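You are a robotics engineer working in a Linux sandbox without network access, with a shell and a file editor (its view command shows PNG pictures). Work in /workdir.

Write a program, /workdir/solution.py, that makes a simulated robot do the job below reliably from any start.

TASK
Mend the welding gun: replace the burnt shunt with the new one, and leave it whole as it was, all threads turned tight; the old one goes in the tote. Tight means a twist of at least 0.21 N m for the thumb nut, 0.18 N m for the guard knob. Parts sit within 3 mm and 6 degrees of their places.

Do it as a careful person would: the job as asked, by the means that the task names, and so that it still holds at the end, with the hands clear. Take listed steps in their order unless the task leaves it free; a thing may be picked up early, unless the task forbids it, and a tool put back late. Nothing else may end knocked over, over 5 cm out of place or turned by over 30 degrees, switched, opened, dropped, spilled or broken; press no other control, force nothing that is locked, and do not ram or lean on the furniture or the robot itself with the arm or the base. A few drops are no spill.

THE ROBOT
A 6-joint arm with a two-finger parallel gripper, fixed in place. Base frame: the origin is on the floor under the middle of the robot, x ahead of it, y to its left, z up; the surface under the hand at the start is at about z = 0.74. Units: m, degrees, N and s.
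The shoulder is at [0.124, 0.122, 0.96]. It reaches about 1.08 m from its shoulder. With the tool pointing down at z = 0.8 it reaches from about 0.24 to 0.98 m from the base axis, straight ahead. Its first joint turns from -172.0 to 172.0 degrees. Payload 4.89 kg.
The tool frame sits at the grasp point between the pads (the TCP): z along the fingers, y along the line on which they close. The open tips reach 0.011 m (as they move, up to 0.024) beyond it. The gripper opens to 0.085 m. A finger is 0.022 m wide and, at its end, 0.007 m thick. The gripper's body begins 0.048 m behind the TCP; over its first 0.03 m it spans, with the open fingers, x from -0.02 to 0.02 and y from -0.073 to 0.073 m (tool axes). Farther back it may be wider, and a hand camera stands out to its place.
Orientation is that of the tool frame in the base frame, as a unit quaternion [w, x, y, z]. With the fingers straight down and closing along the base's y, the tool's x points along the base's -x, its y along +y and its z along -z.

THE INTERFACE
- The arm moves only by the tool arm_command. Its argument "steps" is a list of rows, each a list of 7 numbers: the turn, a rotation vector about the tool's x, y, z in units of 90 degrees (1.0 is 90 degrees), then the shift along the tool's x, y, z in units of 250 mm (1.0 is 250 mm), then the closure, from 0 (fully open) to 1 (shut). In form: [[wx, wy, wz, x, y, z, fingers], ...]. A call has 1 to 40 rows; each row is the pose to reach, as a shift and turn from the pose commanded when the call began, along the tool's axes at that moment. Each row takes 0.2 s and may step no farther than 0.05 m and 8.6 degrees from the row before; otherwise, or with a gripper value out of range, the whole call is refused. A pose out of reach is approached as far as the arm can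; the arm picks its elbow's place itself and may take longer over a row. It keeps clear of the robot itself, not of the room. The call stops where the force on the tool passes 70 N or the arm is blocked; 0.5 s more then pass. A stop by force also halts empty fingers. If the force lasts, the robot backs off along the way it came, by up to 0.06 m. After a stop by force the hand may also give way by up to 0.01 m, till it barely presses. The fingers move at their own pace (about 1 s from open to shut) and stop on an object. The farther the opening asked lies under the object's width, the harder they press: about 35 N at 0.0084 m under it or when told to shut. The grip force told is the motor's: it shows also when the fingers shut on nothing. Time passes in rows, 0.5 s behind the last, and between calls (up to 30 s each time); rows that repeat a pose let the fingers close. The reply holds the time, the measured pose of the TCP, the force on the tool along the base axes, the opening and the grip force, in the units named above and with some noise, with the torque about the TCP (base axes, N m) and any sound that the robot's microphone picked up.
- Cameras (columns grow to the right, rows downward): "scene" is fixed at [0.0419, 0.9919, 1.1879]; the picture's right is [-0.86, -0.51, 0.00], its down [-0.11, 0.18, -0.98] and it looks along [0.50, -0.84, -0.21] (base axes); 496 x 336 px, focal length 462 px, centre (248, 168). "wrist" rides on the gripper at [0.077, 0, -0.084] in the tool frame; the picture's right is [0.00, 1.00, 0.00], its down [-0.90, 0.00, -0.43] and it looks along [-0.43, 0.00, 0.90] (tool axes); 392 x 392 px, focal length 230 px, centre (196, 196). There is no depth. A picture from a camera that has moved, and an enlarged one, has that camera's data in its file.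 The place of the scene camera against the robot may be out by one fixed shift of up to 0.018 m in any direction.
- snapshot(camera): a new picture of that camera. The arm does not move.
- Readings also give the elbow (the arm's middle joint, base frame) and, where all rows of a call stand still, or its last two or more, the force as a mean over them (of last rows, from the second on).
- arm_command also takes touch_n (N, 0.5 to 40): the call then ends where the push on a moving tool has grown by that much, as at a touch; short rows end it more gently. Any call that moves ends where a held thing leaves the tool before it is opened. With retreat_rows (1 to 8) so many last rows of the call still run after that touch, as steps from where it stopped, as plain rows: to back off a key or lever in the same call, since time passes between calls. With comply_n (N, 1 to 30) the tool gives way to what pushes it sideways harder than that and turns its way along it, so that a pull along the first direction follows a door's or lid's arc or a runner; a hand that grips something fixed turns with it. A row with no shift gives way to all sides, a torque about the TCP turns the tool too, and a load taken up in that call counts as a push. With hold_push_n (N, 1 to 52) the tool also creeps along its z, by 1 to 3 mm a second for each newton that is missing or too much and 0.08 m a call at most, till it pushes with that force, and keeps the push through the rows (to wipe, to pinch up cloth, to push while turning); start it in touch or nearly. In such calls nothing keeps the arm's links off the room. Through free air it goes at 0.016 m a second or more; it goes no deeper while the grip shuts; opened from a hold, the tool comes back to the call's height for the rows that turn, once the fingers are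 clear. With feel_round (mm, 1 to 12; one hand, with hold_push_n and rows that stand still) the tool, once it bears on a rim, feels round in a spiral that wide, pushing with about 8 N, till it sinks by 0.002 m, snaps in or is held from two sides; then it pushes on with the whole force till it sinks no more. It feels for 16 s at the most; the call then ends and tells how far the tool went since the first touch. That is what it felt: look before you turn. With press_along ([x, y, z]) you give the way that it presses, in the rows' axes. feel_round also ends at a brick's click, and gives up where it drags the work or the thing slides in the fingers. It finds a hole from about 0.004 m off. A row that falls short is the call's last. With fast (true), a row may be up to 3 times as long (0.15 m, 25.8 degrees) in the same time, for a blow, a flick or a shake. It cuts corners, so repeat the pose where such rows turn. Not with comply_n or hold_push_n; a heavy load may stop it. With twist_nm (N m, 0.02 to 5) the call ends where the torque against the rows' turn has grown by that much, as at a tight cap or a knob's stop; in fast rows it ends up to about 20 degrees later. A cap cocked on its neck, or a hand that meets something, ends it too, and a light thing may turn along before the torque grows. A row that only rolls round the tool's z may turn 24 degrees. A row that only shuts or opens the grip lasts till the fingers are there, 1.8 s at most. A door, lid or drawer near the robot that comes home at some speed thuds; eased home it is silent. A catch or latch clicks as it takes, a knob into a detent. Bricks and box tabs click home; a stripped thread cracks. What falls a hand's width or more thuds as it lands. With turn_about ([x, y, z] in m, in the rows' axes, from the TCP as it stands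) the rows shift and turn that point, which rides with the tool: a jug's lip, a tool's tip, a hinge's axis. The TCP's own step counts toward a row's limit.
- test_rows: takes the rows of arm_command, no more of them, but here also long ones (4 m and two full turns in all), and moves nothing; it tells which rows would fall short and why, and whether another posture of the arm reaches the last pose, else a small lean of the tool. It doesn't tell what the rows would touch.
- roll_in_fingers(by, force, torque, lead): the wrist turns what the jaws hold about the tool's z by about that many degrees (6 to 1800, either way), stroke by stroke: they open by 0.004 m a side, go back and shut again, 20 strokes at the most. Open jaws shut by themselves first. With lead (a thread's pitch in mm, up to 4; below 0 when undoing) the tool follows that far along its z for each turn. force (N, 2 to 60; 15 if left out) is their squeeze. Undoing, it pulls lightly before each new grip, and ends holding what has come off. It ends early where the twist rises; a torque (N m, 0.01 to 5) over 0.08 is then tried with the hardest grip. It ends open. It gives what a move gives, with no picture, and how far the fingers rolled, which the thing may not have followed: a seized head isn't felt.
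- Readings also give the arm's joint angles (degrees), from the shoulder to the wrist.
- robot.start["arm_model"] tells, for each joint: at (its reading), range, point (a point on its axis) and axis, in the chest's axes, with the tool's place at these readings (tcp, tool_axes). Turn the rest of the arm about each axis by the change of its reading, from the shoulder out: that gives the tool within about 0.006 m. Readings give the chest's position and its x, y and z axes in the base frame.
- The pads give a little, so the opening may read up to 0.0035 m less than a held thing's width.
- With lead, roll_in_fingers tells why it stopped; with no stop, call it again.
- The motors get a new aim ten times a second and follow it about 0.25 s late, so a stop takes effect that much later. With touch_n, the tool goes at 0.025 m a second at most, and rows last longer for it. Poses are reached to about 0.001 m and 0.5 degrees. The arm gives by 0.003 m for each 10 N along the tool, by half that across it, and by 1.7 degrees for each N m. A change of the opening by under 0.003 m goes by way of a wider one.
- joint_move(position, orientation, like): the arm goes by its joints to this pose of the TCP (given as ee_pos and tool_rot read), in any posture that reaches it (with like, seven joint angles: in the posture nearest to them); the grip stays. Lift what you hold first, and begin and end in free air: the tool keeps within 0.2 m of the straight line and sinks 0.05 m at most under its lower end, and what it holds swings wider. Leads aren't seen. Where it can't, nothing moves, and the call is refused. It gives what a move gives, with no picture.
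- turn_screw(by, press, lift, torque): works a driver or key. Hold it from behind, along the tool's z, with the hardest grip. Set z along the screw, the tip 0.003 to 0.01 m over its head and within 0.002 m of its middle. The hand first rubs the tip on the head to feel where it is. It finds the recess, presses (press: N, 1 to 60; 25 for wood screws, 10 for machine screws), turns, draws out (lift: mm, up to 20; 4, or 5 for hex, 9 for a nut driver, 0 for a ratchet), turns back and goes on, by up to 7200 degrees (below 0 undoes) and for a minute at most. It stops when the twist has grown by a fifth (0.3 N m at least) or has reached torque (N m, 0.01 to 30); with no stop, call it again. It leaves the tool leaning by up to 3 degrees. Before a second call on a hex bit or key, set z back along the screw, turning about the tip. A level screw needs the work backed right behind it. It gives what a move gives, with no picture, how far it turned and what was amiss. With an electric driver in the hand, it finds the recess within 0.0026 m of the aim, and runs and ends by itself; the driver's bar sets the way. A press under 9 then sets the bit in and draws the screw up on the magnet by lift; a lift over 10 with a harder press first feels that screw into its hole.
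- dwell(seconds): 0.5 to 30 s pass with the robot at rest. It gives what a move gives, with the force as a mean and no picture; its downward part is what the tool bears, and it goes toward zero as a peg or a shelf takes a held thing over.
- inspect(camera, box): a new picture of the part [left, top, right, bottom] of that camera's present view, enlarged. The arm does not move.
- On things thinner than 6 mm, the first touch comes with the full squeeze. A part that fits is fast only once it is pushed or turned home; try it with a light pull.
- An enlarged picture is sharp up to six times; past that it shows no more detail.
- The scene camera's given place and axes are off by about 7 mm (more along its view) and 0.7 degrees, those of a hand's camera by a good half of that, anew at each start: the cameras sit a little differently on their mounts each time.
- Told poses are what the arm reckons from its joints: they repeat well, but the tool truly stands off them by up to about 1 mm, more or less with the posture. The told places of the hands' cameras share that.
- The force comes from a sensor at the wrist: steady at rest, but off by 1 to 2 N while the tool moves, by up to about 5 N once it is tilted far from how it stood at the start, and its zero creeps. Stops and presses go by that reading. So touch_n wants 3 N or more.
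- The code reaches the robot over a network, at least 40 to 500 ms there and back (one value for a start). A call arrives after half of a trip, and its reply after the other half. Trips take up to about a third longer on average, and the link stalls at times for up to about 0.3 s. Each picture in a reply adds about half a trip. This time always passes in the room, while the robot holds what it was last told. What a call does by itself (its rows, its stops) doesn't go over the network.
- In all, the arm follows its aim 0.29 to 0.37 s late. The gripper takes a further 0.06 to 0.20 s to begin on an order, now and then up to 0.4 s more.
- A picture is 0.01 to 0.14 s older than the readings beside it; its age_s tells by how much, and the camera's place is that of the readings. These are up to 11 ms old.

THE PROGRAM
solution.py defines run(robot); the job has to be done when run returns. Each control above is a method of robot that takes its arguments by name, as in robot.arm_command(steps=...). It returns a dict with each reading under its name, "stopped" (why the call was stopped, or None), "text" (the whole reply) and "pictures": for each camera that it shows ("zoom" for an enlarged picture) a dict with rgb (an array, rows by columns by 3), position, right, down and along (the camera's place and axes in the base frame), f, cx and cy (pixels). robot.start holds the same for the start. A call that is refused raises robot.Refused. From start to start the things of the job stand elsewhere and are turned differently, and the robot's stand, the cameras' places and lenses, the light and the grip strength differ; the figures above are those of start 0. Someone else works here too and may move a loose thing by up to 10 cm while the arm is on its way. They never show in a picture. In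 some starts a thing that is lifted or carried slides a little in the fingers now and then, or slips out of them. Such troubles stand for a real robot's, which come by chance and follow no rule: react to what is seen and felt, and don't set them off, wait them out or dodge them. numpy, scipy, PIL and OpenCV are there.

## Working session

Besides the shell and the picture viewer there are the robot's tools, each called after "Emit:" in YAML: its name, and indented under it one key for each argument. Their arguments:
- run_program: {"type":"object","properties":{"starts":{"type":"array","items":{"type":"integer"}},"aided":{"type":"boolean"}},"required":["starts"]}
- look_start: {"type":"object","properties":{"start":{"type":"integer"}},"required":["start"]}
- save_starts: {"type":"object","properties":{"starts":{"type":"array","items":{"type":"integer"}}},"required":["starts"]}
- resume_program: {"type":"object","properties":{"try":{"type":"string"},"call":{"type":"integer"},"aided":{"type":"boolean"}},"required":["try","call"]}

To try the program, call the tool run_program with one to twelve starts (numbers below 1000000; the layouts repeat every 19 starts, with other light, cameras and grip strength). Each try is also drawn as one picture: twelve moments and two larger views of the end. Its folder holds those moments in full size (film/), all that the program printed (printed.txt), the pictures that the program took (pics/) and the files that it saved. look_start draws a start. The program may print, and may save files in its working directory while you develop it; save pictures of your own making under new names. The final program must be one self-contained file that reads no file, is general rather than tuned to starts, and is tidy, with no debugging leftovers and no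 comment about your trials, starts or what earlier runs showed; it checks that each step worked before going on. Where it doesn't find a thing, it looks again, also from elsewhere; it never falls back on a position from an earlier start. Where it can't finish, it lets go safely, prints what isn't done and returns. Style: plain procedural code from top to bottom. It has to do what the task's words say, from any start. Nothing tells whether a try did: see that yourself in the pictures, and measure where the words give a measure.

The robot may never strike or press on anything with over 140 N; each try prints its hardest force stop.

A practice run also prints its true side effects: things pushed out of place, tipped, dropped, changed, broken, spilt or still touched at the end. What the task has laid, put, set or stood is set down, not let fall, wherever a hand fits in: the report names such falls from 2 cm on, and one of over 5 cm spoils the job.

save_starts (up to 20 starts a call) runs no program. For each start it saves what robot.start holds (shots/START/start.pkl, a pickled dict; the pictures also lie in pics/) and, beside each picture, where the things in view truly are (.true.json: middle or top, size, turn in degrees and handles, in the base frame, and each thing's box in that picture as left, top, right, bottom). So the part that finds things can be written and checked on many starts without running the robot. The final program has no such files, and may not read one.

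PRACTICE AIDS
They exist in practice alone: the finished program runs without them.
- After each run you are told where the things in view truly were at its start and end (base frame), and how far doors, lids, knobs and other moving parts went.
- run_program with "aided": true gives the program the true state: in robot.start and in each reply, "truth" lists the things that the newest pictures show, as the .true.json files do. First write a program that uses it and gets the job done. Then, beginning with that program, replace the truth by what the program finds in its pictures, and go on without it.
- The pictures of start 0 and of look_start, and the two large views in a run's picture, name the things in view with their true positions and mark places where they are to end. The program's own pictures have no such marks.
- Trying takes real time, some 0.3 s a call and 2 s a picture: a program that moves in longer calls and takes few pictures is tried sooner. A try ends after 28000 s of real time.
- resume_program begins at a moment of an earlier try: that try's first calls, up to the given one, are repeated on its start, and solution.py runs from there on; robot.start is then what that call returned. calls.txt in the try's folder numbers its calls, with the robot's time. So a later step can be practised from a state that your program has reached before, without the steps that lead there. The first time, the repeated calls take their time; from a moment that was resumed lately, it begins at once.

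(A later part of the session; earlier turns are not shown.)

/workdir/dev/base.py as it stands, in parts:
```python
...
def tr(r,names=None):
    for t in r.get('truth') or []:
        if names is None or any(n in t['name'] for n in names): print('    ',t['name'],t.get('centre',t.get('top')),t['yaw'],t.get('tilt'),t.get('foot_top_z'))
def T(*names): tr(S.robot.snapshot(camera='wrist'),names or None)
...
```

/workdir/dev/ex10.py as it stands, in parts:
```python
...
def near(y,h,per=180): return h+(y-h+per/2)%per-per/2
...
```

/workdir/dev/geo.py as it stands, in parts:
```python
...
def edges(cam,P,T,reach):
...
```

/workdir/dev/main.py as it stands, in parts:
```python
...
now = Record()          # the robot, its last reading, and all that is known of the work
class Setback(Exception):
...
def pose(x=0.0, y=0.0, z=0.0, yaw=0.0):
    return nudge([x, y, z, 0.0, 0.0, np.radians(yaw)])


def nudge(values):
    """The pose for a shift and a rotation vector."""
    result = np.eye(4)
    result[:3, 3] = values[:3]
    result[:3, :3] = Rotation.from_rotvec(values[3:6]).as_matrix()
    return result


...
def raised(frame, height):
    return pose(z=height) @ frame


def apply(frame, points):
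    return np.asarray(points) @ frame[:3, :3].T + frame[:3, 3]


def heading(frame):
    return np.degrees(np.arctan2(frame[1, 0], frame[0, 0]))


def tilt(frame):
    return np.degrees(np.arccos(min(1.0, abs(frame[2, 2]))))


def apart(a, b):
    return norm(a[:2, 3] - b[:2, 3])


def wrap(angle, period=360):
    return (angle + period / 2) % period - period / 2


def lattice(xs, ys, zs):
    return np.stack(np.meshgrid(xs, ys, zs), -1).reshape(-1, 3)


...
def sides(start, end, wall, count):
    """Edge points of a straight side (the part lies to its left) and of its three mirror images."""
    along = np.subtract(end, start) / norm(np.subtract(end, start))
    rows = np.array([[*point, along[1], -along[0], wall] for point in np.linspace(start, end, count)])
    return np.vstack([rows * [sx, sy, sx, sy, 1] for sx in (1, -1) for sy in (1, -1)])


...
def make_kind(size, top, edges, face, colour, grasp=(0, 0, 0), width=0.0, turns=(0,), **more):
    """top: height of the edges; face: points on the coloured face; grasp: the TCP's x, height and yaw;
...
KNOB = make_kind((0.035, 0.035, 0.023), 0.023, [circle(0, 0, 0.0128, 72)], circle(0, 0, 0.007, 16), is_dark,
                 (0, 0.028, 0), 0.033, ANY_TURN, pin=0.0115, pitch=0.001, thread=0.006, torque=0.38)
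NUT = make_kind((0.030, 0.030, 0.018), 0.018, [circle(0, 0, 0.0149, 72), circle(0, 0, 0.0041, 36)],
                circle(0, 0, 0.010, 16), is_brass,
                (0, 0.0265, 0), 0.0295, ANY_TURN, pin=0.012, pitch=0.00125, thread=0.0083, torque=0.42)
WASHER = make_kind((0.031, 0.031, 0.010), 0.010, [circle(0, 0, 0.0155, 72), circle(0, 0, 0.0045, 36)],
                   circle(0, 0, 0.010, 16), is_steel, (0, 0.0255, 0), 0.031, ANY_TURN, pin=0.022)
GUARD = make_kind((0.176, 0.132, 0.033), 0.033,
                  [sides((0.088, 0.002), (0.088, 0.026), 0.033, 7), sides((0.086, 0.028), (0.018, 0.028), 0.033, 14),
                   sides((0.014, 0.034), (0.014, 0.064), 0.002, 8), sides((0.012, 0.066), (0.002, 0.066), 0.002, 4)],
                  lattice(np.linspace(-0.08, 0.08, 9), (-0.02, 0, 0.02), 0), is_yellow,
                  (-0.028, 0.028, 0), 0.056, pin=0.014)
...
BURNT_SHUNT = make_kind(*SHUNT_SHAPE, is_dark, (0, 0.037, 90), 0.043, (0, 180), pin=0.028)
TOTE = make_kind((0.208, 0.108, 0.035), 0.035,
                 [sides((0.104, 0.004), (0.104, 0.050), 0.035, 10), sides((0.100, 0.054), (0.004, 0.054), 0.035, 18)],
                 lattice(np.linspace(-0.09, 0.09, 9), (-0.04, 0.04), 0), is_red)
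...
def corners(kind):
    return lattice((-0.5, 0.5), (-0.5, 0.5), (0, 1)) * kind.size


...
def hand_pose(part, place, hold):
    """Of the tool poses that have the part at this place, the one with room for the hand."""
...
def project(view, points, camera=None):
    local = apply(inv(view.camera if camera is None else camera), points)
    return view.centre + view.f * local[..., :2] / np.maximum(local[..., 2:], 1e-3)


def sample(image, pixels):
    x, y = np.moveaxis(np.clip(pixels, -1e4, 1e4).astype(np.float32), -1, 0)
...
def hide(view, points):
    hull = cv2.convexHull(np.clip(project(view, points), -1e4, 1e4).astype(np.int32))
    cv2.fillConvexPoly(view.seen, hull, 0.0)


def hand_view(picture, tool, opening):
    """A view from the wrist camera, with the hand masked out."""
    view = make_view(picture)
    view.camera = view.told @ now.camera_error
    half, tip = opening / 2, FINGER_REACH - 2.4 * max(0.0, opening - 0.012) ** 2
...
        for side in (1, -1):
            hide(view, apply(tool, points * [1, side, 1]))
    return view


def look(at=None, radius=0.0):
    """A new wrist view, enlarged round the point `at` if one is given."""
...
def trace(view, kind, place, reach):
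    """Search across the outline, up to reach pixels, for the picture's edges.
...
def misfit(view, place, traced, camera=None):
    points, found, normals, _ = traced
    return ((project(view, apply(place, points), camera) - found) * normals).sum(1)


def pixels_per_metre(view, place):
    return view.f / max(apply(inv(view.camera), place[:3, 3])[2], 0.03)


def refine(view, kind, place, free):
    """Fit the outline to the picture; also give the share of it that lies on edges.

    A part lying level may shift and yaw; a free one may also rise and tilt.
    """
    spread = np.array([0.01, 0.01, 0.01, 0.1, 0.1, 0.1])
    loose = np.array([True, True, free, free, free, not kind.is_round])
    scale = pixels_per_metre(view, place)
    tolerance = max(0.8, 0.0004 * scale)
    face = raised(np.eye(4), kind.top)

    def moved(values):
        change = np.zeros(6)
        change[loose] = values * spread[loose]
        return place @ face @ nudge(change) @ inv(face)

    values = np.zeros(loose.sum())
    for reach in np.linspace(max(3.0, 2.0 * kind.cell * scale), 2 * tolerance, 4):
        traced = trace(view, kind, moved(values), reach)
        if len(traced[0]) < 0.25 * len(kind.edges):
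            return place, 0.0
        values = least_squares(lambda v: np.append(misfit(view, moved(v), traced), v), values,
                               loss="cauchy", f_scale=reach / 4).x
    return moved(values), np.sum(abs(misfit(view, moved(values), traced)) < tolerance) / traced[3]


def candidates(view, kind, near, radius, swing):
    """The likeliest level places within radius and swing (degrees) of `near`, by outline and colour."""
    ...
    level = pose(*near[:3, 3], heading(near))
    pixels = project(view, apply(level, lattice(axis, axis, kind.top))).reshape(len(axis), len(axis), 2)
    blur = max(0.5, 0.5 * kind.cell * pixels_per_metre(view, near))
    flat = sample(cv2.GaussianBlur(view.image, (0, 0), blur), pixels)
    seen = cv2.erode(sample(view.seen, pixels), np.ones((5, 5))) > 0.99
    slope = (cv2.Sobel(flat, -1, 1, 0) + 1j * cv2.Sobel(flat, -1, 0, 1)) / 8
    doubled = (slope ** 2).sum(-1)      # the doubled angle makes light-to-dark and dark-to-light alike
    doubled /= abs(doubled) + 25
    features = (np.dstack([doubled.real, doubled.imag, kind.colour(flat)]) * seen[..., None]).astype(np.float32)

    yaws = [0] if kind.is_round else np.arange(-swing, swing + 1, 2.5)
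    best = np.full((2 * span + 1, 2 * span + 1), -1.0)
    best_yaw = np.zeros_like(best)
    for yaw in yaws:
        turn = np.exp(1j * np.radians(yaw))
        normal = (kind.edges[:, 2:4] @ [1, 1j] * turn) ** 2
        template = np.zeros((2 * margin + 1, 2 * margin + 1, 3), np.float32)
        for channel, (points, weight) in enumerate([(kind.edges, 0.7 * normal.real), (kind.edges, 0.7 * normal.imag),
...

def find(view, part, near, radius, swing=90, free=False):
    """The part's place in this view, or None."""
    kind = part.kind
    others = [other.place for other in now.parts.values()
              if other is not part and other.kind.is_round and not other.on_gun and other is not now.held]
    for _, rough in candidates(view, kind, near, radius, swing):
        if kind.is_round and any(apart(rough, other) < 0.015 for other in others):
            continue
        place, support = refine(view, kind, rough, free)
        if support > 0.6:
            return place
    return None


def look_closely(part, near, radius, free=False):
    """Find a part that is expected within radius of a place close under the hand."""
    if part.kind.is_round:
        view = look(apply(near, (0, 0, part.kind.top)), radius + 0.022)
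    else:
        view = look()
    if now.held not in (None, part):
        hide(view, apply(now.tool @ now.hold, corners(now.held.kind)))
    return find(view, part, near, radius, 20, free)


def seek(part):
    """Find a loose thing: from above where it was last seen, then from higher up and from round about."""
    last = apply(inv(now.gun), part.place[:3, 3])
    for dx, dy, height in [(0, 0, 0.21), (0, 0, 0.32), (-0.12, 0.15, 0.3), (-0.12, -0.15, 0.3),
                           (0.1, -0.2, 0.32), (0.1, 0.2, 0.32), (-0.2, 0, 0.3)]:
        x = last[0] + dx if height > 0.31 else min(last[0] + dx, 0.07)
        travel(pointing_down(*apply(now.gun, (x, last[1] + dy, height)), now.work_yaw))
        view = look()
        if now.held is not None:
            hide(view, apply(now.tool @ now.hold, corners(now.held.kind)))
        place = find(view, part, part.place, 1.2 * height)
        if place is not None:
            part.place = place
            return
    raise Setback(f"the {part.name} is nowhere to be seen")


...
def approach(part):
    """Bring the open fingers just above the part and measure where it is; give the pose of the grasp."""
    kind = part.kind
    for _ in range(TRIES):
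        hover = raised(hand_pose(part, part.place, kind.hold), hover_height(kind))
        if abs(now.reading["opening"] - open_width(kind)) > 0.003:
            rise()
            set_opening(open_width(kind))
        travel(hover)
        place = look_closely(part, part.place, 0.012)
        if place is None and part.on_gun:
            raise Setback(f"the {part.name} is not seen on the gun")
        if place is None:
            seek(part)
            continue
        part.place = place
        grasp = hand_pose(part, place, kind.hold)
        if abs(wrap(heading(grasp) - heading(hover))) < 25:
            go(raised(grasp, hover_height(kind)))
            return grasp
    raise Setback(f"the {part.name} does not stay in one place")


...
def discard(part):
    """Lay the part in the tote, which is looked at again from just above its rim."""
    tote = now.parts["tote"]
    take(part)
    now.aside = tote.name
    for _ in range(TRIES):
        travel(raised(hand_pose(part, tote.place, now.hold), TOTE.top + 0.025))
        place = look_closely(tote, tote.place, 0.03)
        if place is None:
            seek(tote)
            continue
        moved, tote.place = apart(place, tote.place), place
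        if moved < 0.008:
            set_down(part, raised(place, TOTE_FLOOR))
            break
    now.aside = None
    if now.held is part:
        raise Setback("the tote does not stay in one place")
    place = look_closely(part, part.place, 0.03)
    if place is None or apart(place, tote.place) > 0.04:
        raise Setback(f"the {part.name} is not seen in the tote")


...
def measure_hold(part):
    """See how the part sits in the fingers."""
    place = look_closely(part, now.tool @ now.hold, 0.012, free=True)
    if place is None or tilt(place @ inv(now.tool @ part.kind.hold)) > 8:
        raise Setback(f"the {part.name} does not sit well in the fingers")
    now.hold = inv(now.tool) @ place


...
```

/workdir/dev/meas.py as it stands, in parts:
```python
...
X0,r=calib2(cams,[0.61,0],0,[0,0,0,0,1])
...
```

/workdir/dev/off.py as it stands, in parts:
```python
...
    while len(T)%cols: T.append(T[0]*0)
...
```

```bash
        if abs(foot_height(rest)) <= margin:
            return
        go(raised(now.tool, kind.pin + 0.014 - foot_height(part.seat)), step=0.004)
    raise Setback(f"the {part.name} does not go onto its stud")


def start_thread(part):
    """Turn the held part back and then on under a light push, and try it with a light pull."""
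    for wrist in (-STROKE / 2, STROKE / 2):
        axis = pose(*(now.tool @ now.hold)[:3, 3])
        goal = axis @ pose(yaw=now.reading["joint angles"][6] - wrist) @ inv(axis) @ now.tool
        move(goal, pivot=now.hold[:3, 3], hold_push_n=5)
    pushing = lift_force()
    roll(0, pull=GIVE * 5 + 0.003)
    if lift_force() > pushing - 9:
        raise Setback(f"the {part.name} did not take on its thread")


def tighten(part):
    """Run it down by quick strokes; the last turns are made by feel, till the twist is reached twice over."""
    kind = part.kind
    seated = part.seat @ inv(kind.hold)
    lead = kind.pitch * STROKE / 360
    while part.gap > lead + 0.7 * kind.pitch:
        new_grip(raised(seated, part.gap), -STROKE / 2)
        shut_on(part)
        stopped = roll(-STROKE, -lead, twist_nm=0.3)
        set_opening(open_width(kind))
        part.gap -= lead
        if stopped:
            break
    reached = 0
    for _ in range(12):
        new_grip(raised(seated, min(part.gap, kind.pitch) / 2), 0)
        reading = note(now.robot.roll_in_fingers(by=720, force=20, torque=kind.torque, lead=1000 * kind.pitch))
        set_opening(open_width(kind))
        reached = reached + 1 if "rose to the torque" in reading["text"] else 0
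        if reached == 2:
            return
    raise Setback(f"the {part.name} does not get tight")


def check_seat(part):
    """Look whether the part sits where it belongs."""
    kind = part.kind
    go(raised(now.tool, hover_height(kind)))
    travel(raised(hand_pose(part, part.seat, kind.hold), hover_height(kind)))
    place = look_closely(part, part.seat, 0.006, free=True)
    if place is None or norm(place[:3, 3] - part.seat[:3, 3]) > 0.003 or tilt(place) > 5:
        raise Setback(f"the {part.name} is not seen on its seat")
    part.place = part.seat


def fit(part):
    kind = part.kind
    if now.held is part:
        park(part)
    if not part.on_gun:
        take(part)
        slip_on(part)
        if kind.pitch:
            start_thread(part)
            part.gap = kind.thread - kind.pitch * STROKE / 360
        release()
        part.on_gun, part.place = True, part.seat
    elif kind.pitch:
        reach_down(part, approach(part))
    if kind.pitch:
        tighten(part)
    check_seat(part)


# ---------------------------------------------------------------- the job

def persist(action, *arguments):
    """Carry out one step, beginning anew from above after a setback."""
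    for remaining in reversed(range(TRIES)):
        try:
            return action(*arguments)
        except Setback as why:
            if not remaining:
                raise
            print(f"Trying again: {why}.")


def withdraw():
    """Set down whatever is held and take the hand up and away from the gun."""
    if now.held is not None:
        persist(park, now.held)
    rise()
    travel(pointing_down(*apply(now.gun, (-0.05, 0, 0.3)), now.work_yaw))


def run(robot):
    start = robot.start
    now.robot, now.closure, now.held, now.gun, now.aside, now.bad_spots = robot, 0.0, None, None, None, []
    note(start)
    now.shoulder = np.add(start["chest position"], start["arm_model"]["point"][0])
    now.lens = make_view(start["pictures"]["wrist"])
    now.mount, now.camera_error = inv(now.tool) @ now.lens.told, np.eye(4)
    now.parts = {name: Record(name=name, kind=kind, offset=offset, place=None, on_gun=kind not in (NEW_SHUNT, TOTE))
                 for name, kind, offset in PARTS}

    fasteners = ["knob", "guard", "front nut", "rear nut", "front washer", "rear washer"]
    steps = [("find the gun, the tote and the new shunt", survey)]
    steps += [(f"take off the {name}", park, now.parts[name]) for name in fasteners]
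    steps += [("lay the burnt shunt in the tote", discard, now.parts["burnt shunt"])]
    steps += [(f"fit the {name}", fit, now.parts[name]) for name in ["new shunt", *reversed(fasteners)]]
    try:
        while steps:
            persist(*steps[0][1:])
            print(f"Done: {steps.pop(0)[0]}.")
    except (Setback, robot.Refused) as why:
        print(f"Stopped: {why}. Not done: {'; '.join(step[0] for step in steps)}.")
    try:
        if now.gun is not None:
            withdraw()
    except (Setback, robot.Refused) as why:
        print(f"The hand could not be taken clear: {why}.")
E
python - <<'E'
import re
s=open('/workdir/dev/main.py').read()
s=s.replace('on_gun=kind not in (NEW_SHUNT, TOTE))','on_gun=name not in ("new shunt", "tote"))')
s=s.replace("go(raised(goal, rest[2, 3] * 0 + part.seat[2, 3] + kind.pin + 0.005 - rest[2, 3]))","go(raised(goal, part.seat[2, 3] + kind.pin + 0.005 - rest[2, 3]))")
open('/workdir/dev/main.py','w').write(s)
E
cat > off.py <<'E'
# offline helpers
import main as M, numpy as np, cv2, pickle, glob
from main import *
def setup():
    now.camera_error=np.eye(4); now.held=None; now.aside=None; now.bad_spots=[]; now.shoulder=np.array([.06,0,.96])
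    now.parts={name: Record(name=name, kind=kind, offset=offset, place=None, on_gun=True) for name, kind, offset in PARTS}
def T4(p,R):
    T=np.eye(4); T[:3,:3]=R; T[:3,3]=p; return T
def draw(view,kind=None,place=None,sc=1):
    im=view.image.copy(); im[view.seen<0.5]=im[view.seen<0.5]*0.7+[0,60,0]
    im=cv2.resize(np.clip(im,0,255).astype('u1'),None,fx=sc,fy=sc)
    if place is not None:
        xy, outward, wall = kind.edges[:, :2], kind.edges[:, 2:4], kind.edges[:, 4]
        facing = ((apply(inv(place), view.camera[:3, 3])[:2] - xy) * outward).sum(1) > 0
        for x,y in (project(view,apply(place,np.column_stack([xy, kind.top - wall * facing])))+.5)*sc: 
            if 0<=x<im.shape[1] and 0<=y<im.shape[0]: im[int(y),int(x)]=(255,0,255)
    return im
def mont(T,cols,out='/tmp/m.png'):
    h=max(t.shape[0] for t in T); w=max(t.shape[1] for t in T)
    T=[np.pad(t,((0,h-t.shape[0]),(0,w-t.shape[1]),(0,0))) for t in T]
    while len(T)%cols: T.append(T[0]*0)
    cv2.imwrite(out,np.vstack([np.hstack(T[k:k+cols]) for k in range(0,len(T),cols)])[:,:,::-1])
E
cat > t1.py <<'E'
from off import *
import time
setup()
C=pickle.load(open('/tmp/cal0.pkl','rb')); T=[]
for run in sorted(C):
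    L={e['name']:e for e in pickle.load(open(f'../runs/{run}/log.pkl','rb'))}
    now.camera_error=nudge(C[run][:6]); gun=pose(*C[run][6:8],.74,C[run][8])
    for n,name in (('over0','tote'),('over1','new shunt'),('over0','new shunt'),('over1','tote'),('cal1','guard'),('shunt0','new shunt')):
        e=L[n]; v=hand_view(e['pic'],T4(e['p'],e['R']),e['opening']); part=now.parts[name]
        near=raised(gun,.088) if name=='guard' else gun
        t=time.time(); c=candidates(v,part.kind,near,.55,90); t=time.time()-t
        r=[refine(v,part.kind,p,False) for s,p in c]
        tr=[x for x in e['truth'] if name in x['name'] and 'knob' not in x['name']]
        print(run,n,name,'%.1fs'%t,[(round(s,2),round(q[1],2),np.round((q[0][:2,3]-tr[0].get('centre',tr[0].get('top'))[:2])*1e3,1).tolist() if tr else None) for (s,p),q in zip(c,r)])
        if run[-2:] in('t4','15','18') and len(T)<18: T.append(draw(v,part.kind,r[0][0] if r else None))
mont(T,6)
E
ls /tmp/cal0.pkl && python t1.py
```

```text
/tmp/cal0.pkl
012_start1 over0 tote 1.9s [(0.88, np.float64(0.91), [-1.0, -0.4]), (0.72, np.float64(0.72), [-36.4, 8.3]), (0.59, np.float64(0.68), [29.8, -7.5]), (0.5, np.float64(0.6), [-62.4, 14.7])]
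012_start1 over1 new shunt 2.9s [(0.96, np.float64(1.0), [0.1, -0.0]), (0.6, np.float64(0.66), [377.1, -199.6]), (0.49, np.float64(0.42), [482.1, -166.6]), (0.48, np.float64(0.29), [392.1, -163.8])]
012_start1 over0 new shunt 2.9s [(0.63, np.float64(0.71), [252.4, -76.0]), (0.6, np.float64(0.59), [581.5, -355.5]), (0.6, np.float64(0.38), [409.5, -292.1]), (0.57, np.float64(0.53), [260.3, -64.5])]
012_start1 over1 tote 2.0s []
012_start1 cal1 guard 3.9s [(0.89, np.float64(0.91), [-0.0, -0.3]), (0.52, np.float64(0.43), [-20.2, -20.6]), (0.47, np.float64(0.5), [-40.0, 19.5]), (0.47, np.float64(0.47), [20.2, 19.9])]
012_start1 shunt0 new shunt 2.8s [(0.96, np.float64(1.0), [0.1, -0.6])]
012_start10 over0 tote 1.9s [(0.9, np.float64(0.85), [-0.7, 3.3]), (0.71, np.float64(0.75), [-10.1, 25.2]), (0.6, np.float64(0.63), [25.2, 13.6]), (0.54, np.float64(0.6), [-34.3, -9.2])]
012_start10 over1 new shunt 2.9s [(0.92, np.float64(0.91), [1.0, -0.1]), (0.59, np.float64(0.61), [-226.1, -323.7]), (0.53, np.float64(0.37), [-183.7, -301.0]), (0.5, np.float64(0.36), [-194.4, -427.6])]
012_start10 over0 new shunt 2.7s [(0.62, np.float64(0.41), [-319.6, -355.3]), (0.59, np.float64(0.55), [-96.2, -204.6]), (0.58, np.float64(0.57), [-375.4, -615.7]), (0.54, np.float64(0.34), [-173.7, -207.5])]
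012_start10 over1 tote 1.9s [(0.48, np.float64(0.66), [241.9, 417.4])]
012_start10 cal1 guard 3.8s [(0.89, np.float64(0.92), [0.5, 0.4]), (0.51, np.float64(0.48), [-19.9, 20.5]), (0.5, np.float64(0.44), [21.2, -20.5]), (0.49, np.float64(0.45), [20.3, 20.6])]
012_start10 shunt0 new shunt 2.7s [(0.92, np.float64(0.98), [0.5, -0.0])]
012_start15 over0 tote 1.8s [(0.99, np.float64(0.72), [0.7, -1.7]), (0.68, np.float64(0.6), [4.2, -28.0]), (0.6, np.float64(0.67), [-14.8, 12.7]), (0.59, np.float64(0.5), [37.5, -36.3])]
012_start15 over1 new shunt 2.7s [(0.94, np.float64(1.0), [-0.0, 0.4]), (0.61, np.float64(0.84), [-45.5, 375.0]), (0.6, np.float64(0.59), [-41.8, 280.0]), (0.51, np.float64(0.48), [-142.5, 240.5])]
012_start15 over0 new shunt 2.6s [(0.61, np.float64(0.4), [-133.0, 415.1]), (0.6, np.float64(0.41), [-244.1, 474.9]), (0.59, np.float64(0.72), [78.3, 250.5]), (0.57, np.float64(0.34), [-284.6, 512.7])]
012_start15 over1 tote 1.8s []
012_start15 cal1 guard 3.6s [(0.89, np.float64(0.92), [-0.3, -0.3]), (0.54, np.float64(0.44), [20.0, 20.1]), (0.48, np.float64(0.52), [-20.3, -20.3]), (0.45, np.float64(0.48), [19.5, -20.6])]
012_start15 shunt0 new shunt 2.7s [(0.94, np.float64(1.0), [-0.1, 0.2])]
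012_start17 over0 tote 1.8s [(0.96, np.float64(0.8), [-4.9, -2.2]), (0.69, np.float64(0.67), [-30.8, 7.4]), (0.61, np.float64(0.61), [3.5, 17.4]), (0.6, np.float64(0.69), [-12.9, -28.5])]
012_start17 over1 new shunt 2.6s [(0.93, np.float64(1.0), [0.1, -0.2]), (0.56, np.float64(0.67), [258.4, -392.7]), (0.48, np.float64(0.29), [286.1, -419.1]), (0.48, np.float64(0.31), [217.4, -418.9])]
012_start17 over0 new shunt 2.6s [(0.6, np.float64(0.38), [207.7, -479.9]), (0.56, np.float64(0.4), [282.2, -207.1]), (0.54, np.float64(0.62), [249.5, -213.9]), (0.53, np.float64(0.26), [224.0, -479.1])]
012_start17 over1 tote 1.8s [(0.46, np.float64(0.62), [-206.9, 397.6])]
012_start17 cal1 guard 3.6s [(0.88, np.float64(0.91), [-0.9, -0.2]), (0.54, np.float64(0.45), [27.9, -0.3]), (0.53, np.float64(0.42), [-29.5, -0.2]), (0.47, np.float64(0.48), [-15.8, 42.1])]
012_start17 shunt0 new shunt 2.7s [(0.94, np.float64(0.98), [-0.2, -0.6])]
012_start18 over0 tote 1.8s [(0.97, np.float64(0.76), [-1.2, 0.4]), (0.66, np.float64(0.64), [-28.0, 7.4]), (0.61, np.float64(0.54), [-8.4, -28.2]), (0.6, np.float64(0.51), [4.6, 24.7])]
012_start18 over1 new shunt 2.7s [(0.94, np.float64(1.0), [-0.1, 0.7]), (0.63, np.float64(0.68), [129.8, -450.8]), (0.5, np.float64(0.49), [228.0, -502.1]), (0.49, np.float64(0.31), [97.7, -475.5])]
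012_start18 over0 new shunt 2.8s [(0.61, np.float64(0.36), [88.1, -539.2]), (0.55, np.float64(0.61), [129.6, -273.4]), (0.55, np.float64(0.41), [161.0, -266.9]), (0.53, np.float64(0.26), [117.6, -537.9])]
012_start18 over1 tote 1.9s [(0.47, np.float64(0.6), [-217.2, 314.4])]
012_start18 cal1 guard 3.7s [(0.89, np.float64(0.91), [-0.1, 0.2]), (0.51, np.float64(0.44), [-28.7, 0.1]), (0.51, np.float64(0.56), [28.8, 0.2]), (0.48, np.float64(0.47), [-0.4, 29.4])]
012_start18 shunt0 new shunt 2.7s [(0.94, np.float64(1.0), [-0.5, 0.6])]
012_start3 over0 tote 1.9s [(0.96, np.float64(0.79), [-4.2, -0.4]), (0.64, np.float64(0.63), [8.8, 23.5]), (0.63, np.float64(0.58), [-30.2, -0.3]), (0.63, np.float64(0.66), [-16.3, -24.1])]
012_start3 over1 new shunt 2.7s [(0.93, np.float64(1.0), [0.1, -1.2]), (0.61, np.float64(0.69), [39.3, -344.4]), (0.48, np.float64(0.3), [73.6, -329.8]), (0.48, np.float64(0.29), [73.6, -368.7])]
012_start3 over0 new shunt 2.7s [(0.6, np.float64(0.35), [-2.7, -434.1]), (0.56, np.float64(0.48), [55.8, -168.4]), (0.55, np.float64(0.65), [36.3, -171.0]), (0.51, np.float64(0.33), [41.6, -229.5])]
012_start3 over1 tote 1.9s [(0.47, np.float64(0.55), [-155.8, 392.7])]
012_start3 cal1 guard 3.8s [(0.9, np.float64(0.89), [-0.7, -0.7]), (0.51, np.float64(0.44), [-29.2, -0.7]), (0.49, np.float64(0.43), [-1.2, 28.3]), (0.47, np.float64(0.53), [28.4, -0.7])]
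012_start3 shunt0 new shunt 2.8s [(0.94, np.float64(1.0), [-0.0, -1.2])]
012_start4 over0 tote 1.9s [(0.86, np.float64(0.58), [-1.0, -0.5]), (0.66, np.float64(0.74), [-22.9, 2.5]), (0.63, np.float64(0.61), [2.4, 31.0]), (0.54, np.float64(0.42), [-6.4, -34.7])]
012_start4 over1 new shunt 2.8s [(0.92, np.float64(1.0), [-0.1, -0.3]), (0.6, np.float64(0.62), [152.5, -300.0]), (0.49, np.float64(0.44), [153.5, -275.4]), (0.48, np.float64(0.41), [139.7, -248.2])]
012_start4 over0 new shunt 2.8s [(0.61, np.float64(0.37), [109.0, -389.0]), (0.56, np.float64(0.66), [148.3, -125.2]), (0.54, np.float64(0.46), [180.8, -119.7]), (0.53, np.float64(0.37), [154.1, -184.2])]
012_start4 over1 tote 1.9s []
012_start4 cal1 guard 3.8s [(0.89, np.float64(0.9), [-0.6, -0.2]), (0.51, np.float64(0.41), [-29.1, -0.2]), (0.48, np.float64(0.44), [-1.2, 29.4])]
012_start4 shunt0 new shunt 2.7s [(0.93, np.float64(1.0), [-0.5, -0.5])]
012_start5 over0 tote 1.8s [(0.98, np.float64(0.49), [-0.2, -0.5]), (0.66, np.float64(0.62), [-31.7, 8.3]), (0.59, np.float64(0.54), [28.4, -12.7]), (0.56, np.float64(0.5), [-11.3, -26.8])]
012_start5 over1 new shunt 2.6s [(0.93, np.float64(1.0), [0.8, 0.1]), (0.57, np.float64(0.69), [291.1, 36.4]), (0.5, np.float64(0.38), [285.8, -4.4]), (0.5, np.float64(0.5), [258.3, 77.1])]
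012_start5 over0 new shunt 2.6s [(0.62, np.float64(0.38), [322.9, -57.9]), (0.58, np.float64(0.45), [506.7, -37.4]), (0.58, np.float64(0.58), [166.0, 159.3]), (0.54, np.float64(0.5), [177.3, 174.5])]
012_start5 over1 tote 1.7s [(0.45, np.float64(0.67), [-384.8, 192.0])]
012_start5 cal1 guard 3.5s [(0.88, np.float64(0.89), [-0.0, -0.1]), (0.5, np.float64(0.43), [-20.0, -20.3]), (0.5, np.float64(0.49), [20.5, 20.4]), (0.49, np.float64(0.51), [-21.6, 20.8])]
012_start5 shunt0 new shunt 2.5s [(0.93, np.float64(1.0), [0.3, -0.1])]
012_start6 over0 tote 1.7s [(0.53, np.float64(0.98), [0.3, 0.4]), (0.48, np.float64(0.56), [-151.6, 112.4])]
012_start6 over1 new shunt 2.5s [(0.95, np.float64(1.0), [1.7, -0.3]), (0.59, np.float64(0.66), [28.3, -317.5]), (0.52, np.float64(0.37), [118.6, -16.0]), (0.49, np.float64(0.3), [-5.2, -342.3])]
012_start6 over0 new shunt 2.5s [(0.61, np.float64(0.35), [-14.2, -405.9]), (0.55, np.float64(0.44), [44.5, -138.0]), (0.54, np.float64(0.76), [27.8, -141.7]), (0.54, np.float64(0.33), [133.2, -488.3])]
012_start6 over1 tote 1.8s []
012_start6 cal1 guard 3.7s [(0.89, np.float64(0.92), [0.2, -1.1]), (0.52, np.float64(0.44), [-28.1, -1.0]), (0.5, np.float64(0.34), [-13.6, 42.1]), (0.48, np.float64(0.55), [29.2, -1.1])]
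012_start6 shunt0 new shunt 2.7s [(0.94, np.float64(1.0), [0.8, -0.7])]
012_start9 over0 tote 1.9s [(0.97, np.float64(0.83), [-4.5, 1.3]), (0.64, np.float64(0.57), [-21.7, 34.9]), (0.63, np.float64(0.68), [-24.4, -8.8]), (0.59, np.float64(0.47), [12.7, -29.4])]
012_start9 over1 new shunt 2.8s [(0.94, np.float64(0.94), [-1.5, -0.4]), (0.6, np.float64(0.63), [201.7, -332.6]), (0.5, np.float64(0.35), [195.2, -374.8]), (0.48, np.float64(0.29), [167.8, -346.7])]
012_start9 over0 new shunt 2.8s [(0.61, np.float64(0.35), [230.8, -423.2]), (0.53, np.float64(0.32), [121.5, -238.9]), (0.51, np.float64(0.25), [242.6, -410.6]), (0.51, np.float64(0.38), [54.1, -213.9])]
012_start9 over1 tote 1.9s []
012_start9 cal1 guard 3.8s [(0.89, np.float64(0.92), [-1.4, 0.6]), (0.55, np.float64(0.45), [-21.5, -19.6]), (0.49, np.float64(0.45), [19.0, 21.0]), (0.46, np.float64(0.54), [-41.3, 19.9])]
012_start9 shunt0 new shunt 2.9s [(0.96, np.float64(0.99), [-1.0, 0.2])]
```

View /tmp/m.png

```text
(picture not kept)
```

```bash
cd /workdir/dev; python - <<'E'
s=open('main.py').read()
a=s.index("    for side in (1, -1):\n        finger"); b=s.index("    return view\n\n\ndef look(")
s=s[:a]+'''    finger = lattice((-0.012, 0.012), (half, half + 0.012), (tip, tip - 0.04))
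    knuckle = np.vstack([lattice((-0.012, 0.012), (half + 0.002, half + 0.04), tip - 0.038),
                         lattice(0.012, (0.4 * half, 0.09), -0.06)])
    palm = lattice((-0.02, 0.02), (0, 0.02), (-0.048, -0.08))
    for points in (finger, knuckle, palm):
        for side in (1, -1):
            hide(view, apply(tool, points * [1, side, 1]))
'''+s[b:]
open('main.py','w').write(s)
E
cat > t2.py <<'E'
from off import *
setup()
C=pickle.load(open('/tmp/cal0.pkl','rb')); T=[]
for run in sorted(C):
    L={e['name']:e for e in pickle.load(open(f'../runs/{run}/log.pkl','rb'))}
    now.camera_error=nudge(C[run][:6]); gun=pose(*C[run][6:8],.74,C[run][8])
    for n in ('tote','over0'):
        e=L[n]; v=hand_view(e['pic'],T4(e['p'],e['R']),e['opening'])
        c=candidates(v,TOTE,gun,.55,90)
        if not c: continue
        p,sup=refine(v,TOTE,c[0][1],False); tr=trace(v,TOTE,p,3); r=misfit(v,p,tr)/pixels_per_metre(v,p)*1e3; P=tr[0]
        print(run,n,round(c[0][0],2),round(sup,2),[(round(np.median(r[m]),1),round(P[m,2].mean(),3)) for m in (P[:,0]>.103,P[:,0]<-.103,P[:,1]>.053,P[:,1]<-.053) if m.any()])
        if run[-2:] in('t4','t5') : T.append(draw(v,TOTE,p,2)[100:492,200:592])
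    if run[-2:] in ('t1','t4'):
        for n in ('shunt0','h0','tote'):
            e=L[n]; T.append(draw(hand_view(e['pic'],T4(e['p'],e['R']),e['opening'])))
mont(T,5)
E
python t2.py
```

```text
012_start1 tote 0.98 0.61 [(np.float64(-1.9), np.float64(0.035)), (np.float64(-0.1), np.float64(0.035)), (np.float64(0.1), np.float64(0.035)), (np.float64(-2.0), np.float64(0.035))]
012_start1 over0 0.89 0.89 [(np.float64(-2.4), np.float64(0.035)), (np.float64(-0.2), np.float64(0.0)), (np.float64(-1.3), np.float64(0.035)), (np.float64(0.0), np.float64(0.0))]
012_start10 tote 0.98 0.6 [(np.float64(-0.1), np.float64(0.035)), (np.float64(-1.8), np.float64(0.035)), (np.float64(-0.2), np.float64(0.035)), (np.float64(-2.1), np.float64(0.035))]
012_start10 over0 0.91 0.81 [(np.float64(-1.3), np.float64(0.035)), (np.float64(-0.6), np.float64(0.035)), (np.float64(-1.2), np.float64(0.0)), (np.float64(-0.6), np.float64(0.035))]
012_start15 tote 0.99 0.56 [(np.float64(-1.5), np.float64(0.035)), (np.float64(-0.1), np.float64(0.035)), (np.float64(0.0), np.float64(0.035)), (np.float64(-1.7), np.float64(0.035))]
012_start15 over0 0.99 0.72 [(np.float64(-1.7), np.float64(0.035)), (np.float64(-0.5), np.float64(0.035)), (np.float64(-0.4), np.float64(0.0)), (np.float64(-2.0), np.float64(0.035))]
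012_start17 tote 0.98 0.54 [(np.float64(-0.2), np.float64(0.035)), (np.float64(-1.3), np.float64(0.035)), (np.float64(-1.4), np.float64(0.035)), (np.float64(-0.0), np.float64(0.035))]
012_start17 over0 0.96 0.8 [(np.float64(-1.1), np.float64(0.035)), (np.float64(-0.2), np.float64(0.035)), (np.float64(-3.0), np.float64(0.0)), (np.float64(-1.3), np.float64(0.035))]
012_start18 tote 0.98 0.64 [(np.float64(0.0), np.float64(0.035)), (np.float64(-2.0), np.float64(0.035)), (np.float64(1.4), np.float64(0.035)), (np.float64(0.1), np.float64(0.035))]
012_start18 over0 0.97 0.76 [(np.float64(-2.5), np.float64(0.035)), (np.float64(-0.7), np.float64(0.0)), (np.float64(-1.0), np.float64(0.0)), (np.float64(-1.4), np.float64(0.035))]
012_start3 tote 0.98 0.52 [(np.float64(-0.1), np.float64(0.035)), (np.float64(-1.5), np.float64(0.035)), (np.float64(-0.1), np.float64(0.035)), (np.float64(-0.0), np.float64(0.035))]
012_start3 over0 0.96 0.78 [(np.float64(-1.7), np.float64(0.035)), (np.float64(-0.5), np.float64(0.0)), (np.float64(-1.4), np.float64(0.0)), (np.float64(-1.1), np.float64(0.035))]
012_start4 tote 0.98 0.56 [(np.float64(0.0), np.float64(0.035)), (np.float64(1.4), np.float64(0.035)), (np.float64(-0.2), np.float64(0.035)), (np.float64(-1.8), np.float64(0.035))]
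012_start4 over0 0.86 0.56 [(np.float64(-1.9), np.float64(0.035)), (np.float64(-2.9), np.float64(0.035)), (np.float64(-0.7), np.float64(0.0)), (np.float64(-2.1), np.float64(0.035))]
012_start5 tote 0.99 0.57 [(np.float64(-1.8), np.float64(0.035)), (np.float64(-0.1), np.float64(0.035)), (np.float64(-1.1), np.float64(0.035)), (np.float64(-0.8), np.float64(0.035))]
012_start5 over0 0.98 0.49 [(np.float64(-2.7), np.float64(0.035)), (np.float64(-0.6), np.float64(0.0)), (np.float64(-2.8), np.float64(0.035)), (np.float64(-0.7), np.float64(0.0))]
012_start6 tote 0.98 0.52 [(np.float64(-0.1), np.float64(0.035)), (np.float64(-1.9), np.float64(0.035)), (np.float64(-0.1), np.float64(0.035)), (np.float64(-2.3), np.float64(0.035))]
012_start6 over0 0.97 0.79 [(np.float64(-3.0), np.float64(0.035)), (np.float64(-0.5), np.float64(0.0)), (np.float64(-2.1), np.float64(0.0)), (np.float64(-0.8), np.float64(0.035))]
012_start9 tote 0.98 0.52 [(np.float64(-0.0), np.float64(0.035)), (np.float64(-1.8), np.float64(0.035)), (np.float64(0.0), np.float64(0.035)), (np.float64(-2.2), np.float64(0.035))]
012_start9 over0 0.97 0.83 [(np.float64(-0.5), np.float64(0.035)), (np.float64(-1.3), np.float64(0.035)), (np.float64(-2.2), np.float64(0.0)), (np.float64(-0.5), np.float64(0.035))]
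```

View /tmp/m.png

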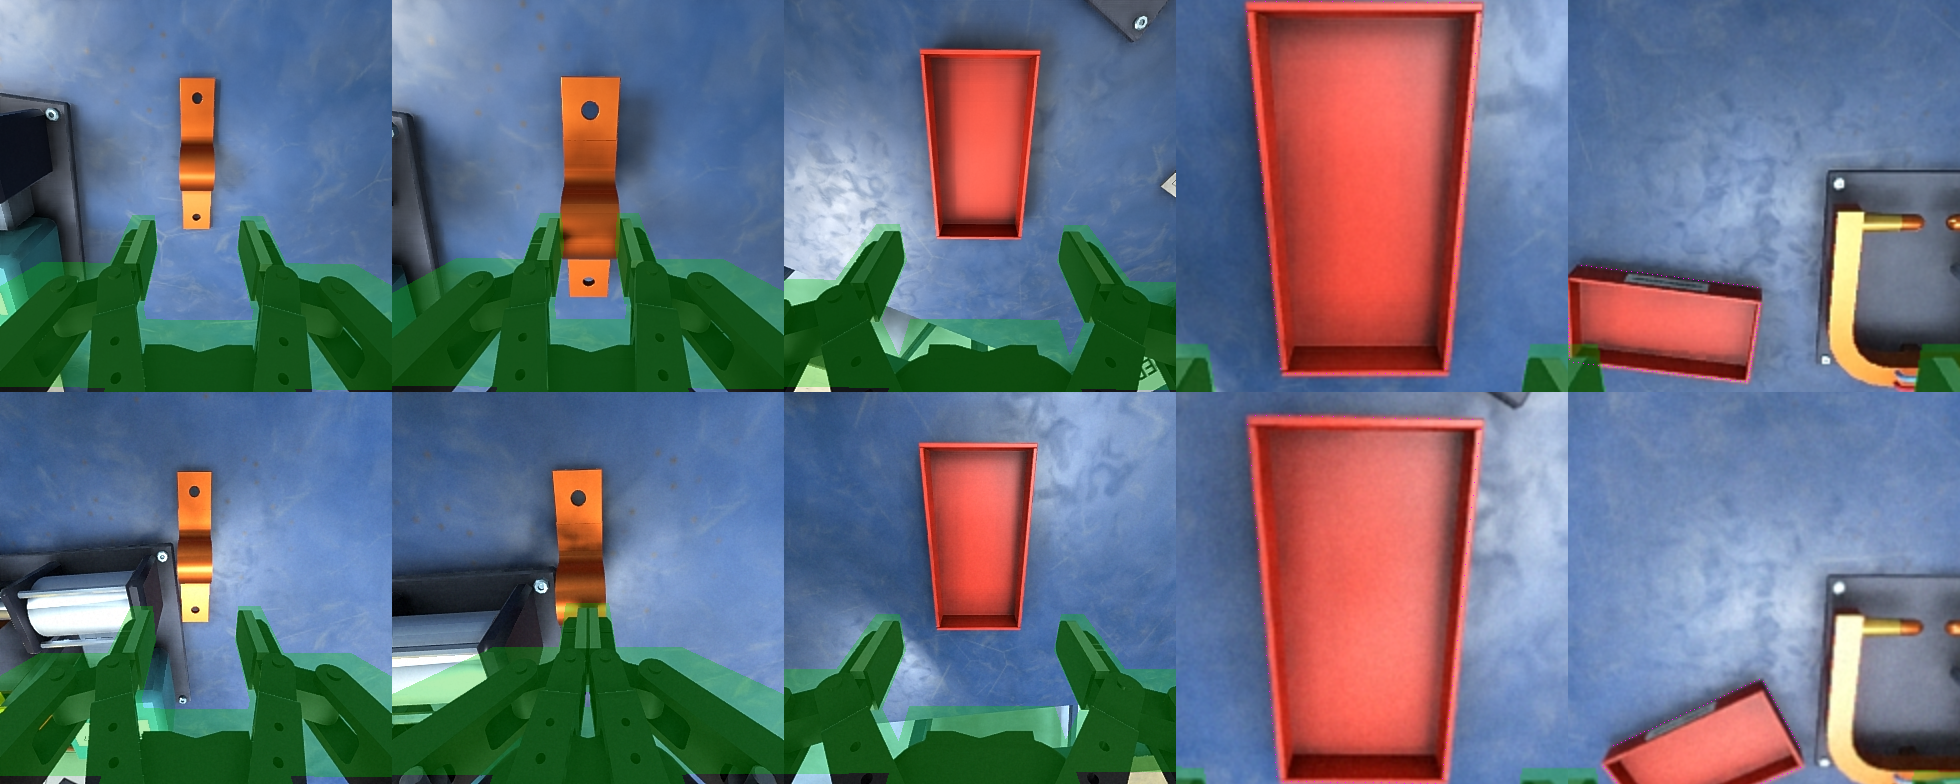

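```bash
cd /workdir/dev; python - <<'E'
s=open('main.py').read()
s=s.replace("(half + 0.002, half + 0.04), tip - 0.038)","(half + 0.002, half + 0.038), tip - 0.041)")
s=s.replace('''TOTE = make_kind((0.208, 0.108, 0.035), 0.035,
                 [sides((0.104, 0.004), (0.104, 0.050), 0.035, 10), sides((0.100, 0.054), (0.004, 0.054), 0.035, 18)],''','''TOTE = make_kind((0.206, 0.106, 0.035), 0.035,
                 [sides((0.103, 0.004), (0.103, 0.050), 0.035, 10), sides((0.100, 0.053), (0.004, 0.053), 0.035, 18)],''')
s=s.replace('''    features = (np.dstack([doubled.real, doubled.imag, kind.colour(flat)]) * seen[..., None]).astype(np.float32)
''','''    features = np.dstack([doubled.real, doubled.imag, kind.colour(flat)]).astype(np.float32)
    features[~seen] = 0.0
''')
a=s.index("def find(view"); b=s.index("def seek(part)")
s=s[:a]+'''def find(view, part, near, radius, swing=90, lifts=(0.0,)):
    """The part's place in this view, or None. With several lifts to try, its height and tilt are measured too."""
    kind = part.kind
    others = [other.place for other in now.parts.values()
              if other.kind.is_round and not other.on_gun and other is not part and other is not now.held]
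    found = [candidate for lift in lifts for candidate in candidates(view, kind, raised(near, lift), radius, swing)]
    for score, rough in sorted(found, key=lambda candidate: -candidate[0])[:4]:
        if kind.is_round and not part.on_gun and any(norm((rough - other)[:3, 3]) < 0.015 for other in others):
            continue
        place, support, in_view = refine(view, kind, rough, len(lifts) > 1)
        if in_view > 0.55 and min(1.0, score / in_view) + support > 1.5:
            return place
    return None


def look_closely(part, near, radius, lifts=(0.0,)):
    """Find a part that is expected within radius of a place close under the hand."""
    if part.kind.is_round:
        view = look(apply(near, (0, 0, part.kind.top)), radius + 0.022)
    else:
        view = look()
    if now.held is not None and now.held is not part:
        hide(view, apply(now.tool @ now.hold, corners(now.held.kind)))
    return find(view, part, near, radius, 20, lifts)


'''+s[b:]
s=s.replace('''            return place, 0.0
''','''            return place, 0.0, 0.0
''')
s=s.replace('''    return moved(values), np.sum(abs(misfit(view, moved(values), traced)) < tolerance) / traced[3]
''','''    on_edges = np.sum(abs(misfit(view, moved(values), traced)) < tolerance)
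    return moved(values), on_edges / traced[3], traced[3] / len(kind.edges)
''')
s=s.replace('"""Fit the outline to the picture; also give the share of it that lies on edges.','"""Fit the outline to the picture; also give the shares of it that lie on edges and that are in view.')
s=s.replace("now.tool @ now.hold, 0.012, free=True)","now.tool @ now.hold, 0.012, (0.002, -0.001, -0.004, -0.007, -0.01))")
s=s.replace("part.seat, 0.006, free=True)","part.seat, 0.006, (0.0, 0.003))")
s=s.replace("look_closely(tote, tote.place, 0.03)","look_closely(tote, tote.place, 0.12)")
s=s.replace("look_closely(part, part.place, 0.012)","look_closely(part, part.place, 0.012 if kind.is_round or part.on_gun else 0.1)")
s=s.replace('''        part.place = place
        grasp = hand_pose(part, place, kind.hold)
        if abs(wrap(heading(grasp) - heading(hover))) < 25:''','''        part.place = place
        grasp = hand_pose(part, place, kind.hold)
        if apart(grasp, hover) < 0.015 and abs(wrap(heading(grasp) - heading(hover))) < 20:''')
s=s.replace("if now.held not in (None, part):","if now.held is not None and now.held is not part:")
open('main.py','w').write(s)
E
cat > t3.py <<'E'
from off import *
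import meas
setup(); now.camera_error=nudge(meas.X0[:6]); T=[]
def V(run,n,op):
    pic,p,R=pickle.load(open(f'/workdir/runs/{run}_start0/{n}.pkl','rb')); t=T4(p,R); return hand_view(pic,t,op),t
def test(run,n,op,kind,near,rad,lifts=(0,),k=3):
    v,t=V(run,n,op)
    if near is None: near=t@kind.hold
    if len(near)==1: near=pose(*t[:2,3],near[0])
    c=sorted([x for l in lifts for x in candidates(v,kind,raised(near,l),rad,20)],key=lambda x:-x[0])[:k]
    r=[refine(v,kind,p,len(lifts)>1) for s,p in c]
    print(run,n,[(round(s,2),round(float(q[1]),2),round(float(q[2]),2),np.round((q[0]-near)[:3,3]*1e3,1).tolist(),round(float(tilt(q[0])),1)) for (s,p),q in zip(c,r)])
    T.append(draw(v,kind,r[0][0] if r else None))
F=(0.002,-0.001,-0.004,-0.007,-0.01)
test('002','g2z',.085,KNOB,pose(.61,-.052,.861),.012)
test('004','a1',.033,KNOB,None,.012,F,2)
test('004','a0',.033,KNOB,None,.012,F,2)
test('004','a3',.045,KNOB,[.74],.15)
for k in (KNOB,NUT,WASHER):
    test('006','n1_2',.045,k,[.74],.2); test('007','n1_2',.045,k,[.74],.2)
test('006','n0_1',.03,NUT,None,.012,F,2)
test('006','n1_1',.03,NUT,None,.012,F,2)
test('007','n0_1',.031,WASHER,None,.012,F,2)
test('006','n0_1',.03,WASHER,pose(.545,0,.816),.012)
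test('005','a3',.075,NUT,pose(.545,0,.826),.012)
test('005','a1',.056,GUARD,None,.012,F,2)
test('005','a2',.075,GUARD,[.74],.2)
test('007','w0',.05,BURNT_SHUNT,pose(.61,0,.81),.012)
mont(T,6)
E
python t3.py
```

```text
002 g2z [(0.61, 0.53, 1.0, [1.0, 0.3, 0.0], 0.0), (0.61, 0.29, 1.0, [0.4, 7.0, 0.0], 0.0), (0.54, 0.14, 1.0, [-4.4, 2.9, 0.0], 0.0)]
004 a1 [(0.78, 0.88, 1.0, [4.6, 0.5, -9.5], 1.6), (0.67, 0.88, 1.0, [4.5, 0.5, -9.5], 1.6)]
004 a0 [(0.69, 0.64, 1.0, [4.1, 0.6, -8.2], 1.2), (0.64, 0.74, 1.0, [3.4, 0.8, -8.3], 1.7)]
004 a3 [(0.71, 0.57, 1.0, [1.1, 1.4, 0.0], 0.0), (0.61, 0.47, 1.0, [-12.9, 4.6, 0.0], 0.0), (0.56, 0.58, 1.0, [1.0, 0.6, 0.0], 0.0)]
006 n1_2 [(0.66, 0.72, 1.0, [-13.9, 121.5, 0.0], 0.0), (0.61, 0.53, 1.0, [-12.4, 126.3, 0.0], 0.0), (0.56, 0.44, 1.0, [0.5, 136.1, 0.0], 0.0)]
007 n1_2 [(0.6, 0.69, 1.0, [50.2, 122.4, 0.0], 0.0), (0.6, 0.79, 1.0, [44.5, 121.5, 0.0], 0.0), (0.56, 0.48, 0.88, [62.7, 140.2, 0.0], 0.0)]
006 n1_2 [(0.98, 1.0, 1.0, [-0.6, 71.2, 0.0], 0.0), (0.97, 1.0, 1.0, [-0.5, 0.7, 0.0], 0.0), (0.47, 0.44, 1.0, [-9.4, 64.8, 0.0], 0.0)]
007 n1_2 [(0.96, 0.33, 1.0, [5.5, -0.9, 0.0], 0.0), (0.61, 1.0, 1.0, [-3.6, 66.5, 0.0], 0.0)]
006 n1_2 [(0.97, 0.99, 1.0, [3.3, 0.4, 0.0], 0.0), (0.81, 1.0, 1.0, [3.2, 74.5, 0.0], 0.0), (0.59, 0.54, 1.0, [-6.9, 135.1, 0.0], 0.0)]
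007 n1_2 [(0.94, 1.0, 1.0, [0.1, 69.5, 0.0], 0.0), (0.69, 0.33, 1.0, [9.6, -1.3, 0.0], 0.0), (0.57, 0.37, 1.0, [-7.0, 65.2, 0.0], 0.0)]
006 n0_1 [(0.69, 1.0, 0.63, [-1.1, 1.5, 0.9], 0.2), (0.68, 1.0, 0.63, [-1.2, 1.5, 1.0], 0.3)]
006 n1_1 [(0.77, 0.96, 0.77, [-1.0, 1.1, -3.7], 0.6), (0.76, 0.96, 0.78, [-0.9, 1.1, -3.8], 0.5)]
007 n0_1 [(0.79, 0.99, 0.82, [0.3, 1.3, -0.2], 0.8), (0.78, 0.99, 0.82, [0.3, 1.3, -0.2], 0.8)]
006 n0_1 [(0.81, 0.83, 1.0, [-0.3, 1.1, 0.0], 0.0), (0.48, 0.21, 0.92, [-8.9, 1.2, 0.0], 0.0)]
005 a3 [(0.95, 0.95, 1.0, [-0.3, 0.3, 0.0], 0.0)]
005 a1 [(0.5, 0.84, 0.58, [-0.2, 1.0, -0.5], 0.1), (0.48, 0.84, 0.58, [-0.2, 1.0, -0.5], 0.1)]
005 a2 [(0.93, 0.46, 1.0, [-27.7, -0.2, 0.0], 0.0), (0.6, 0.37, 1.0, [2.9, 1.9, 0.0], 0.0), (0.51, 0.43, 0.9, [80.4, -1.8, 0.0], 0.0)]
007 w0 [(0.76, 0.87, 1.0, [-0.1, 0.9, 0.0], 0.0)]
```

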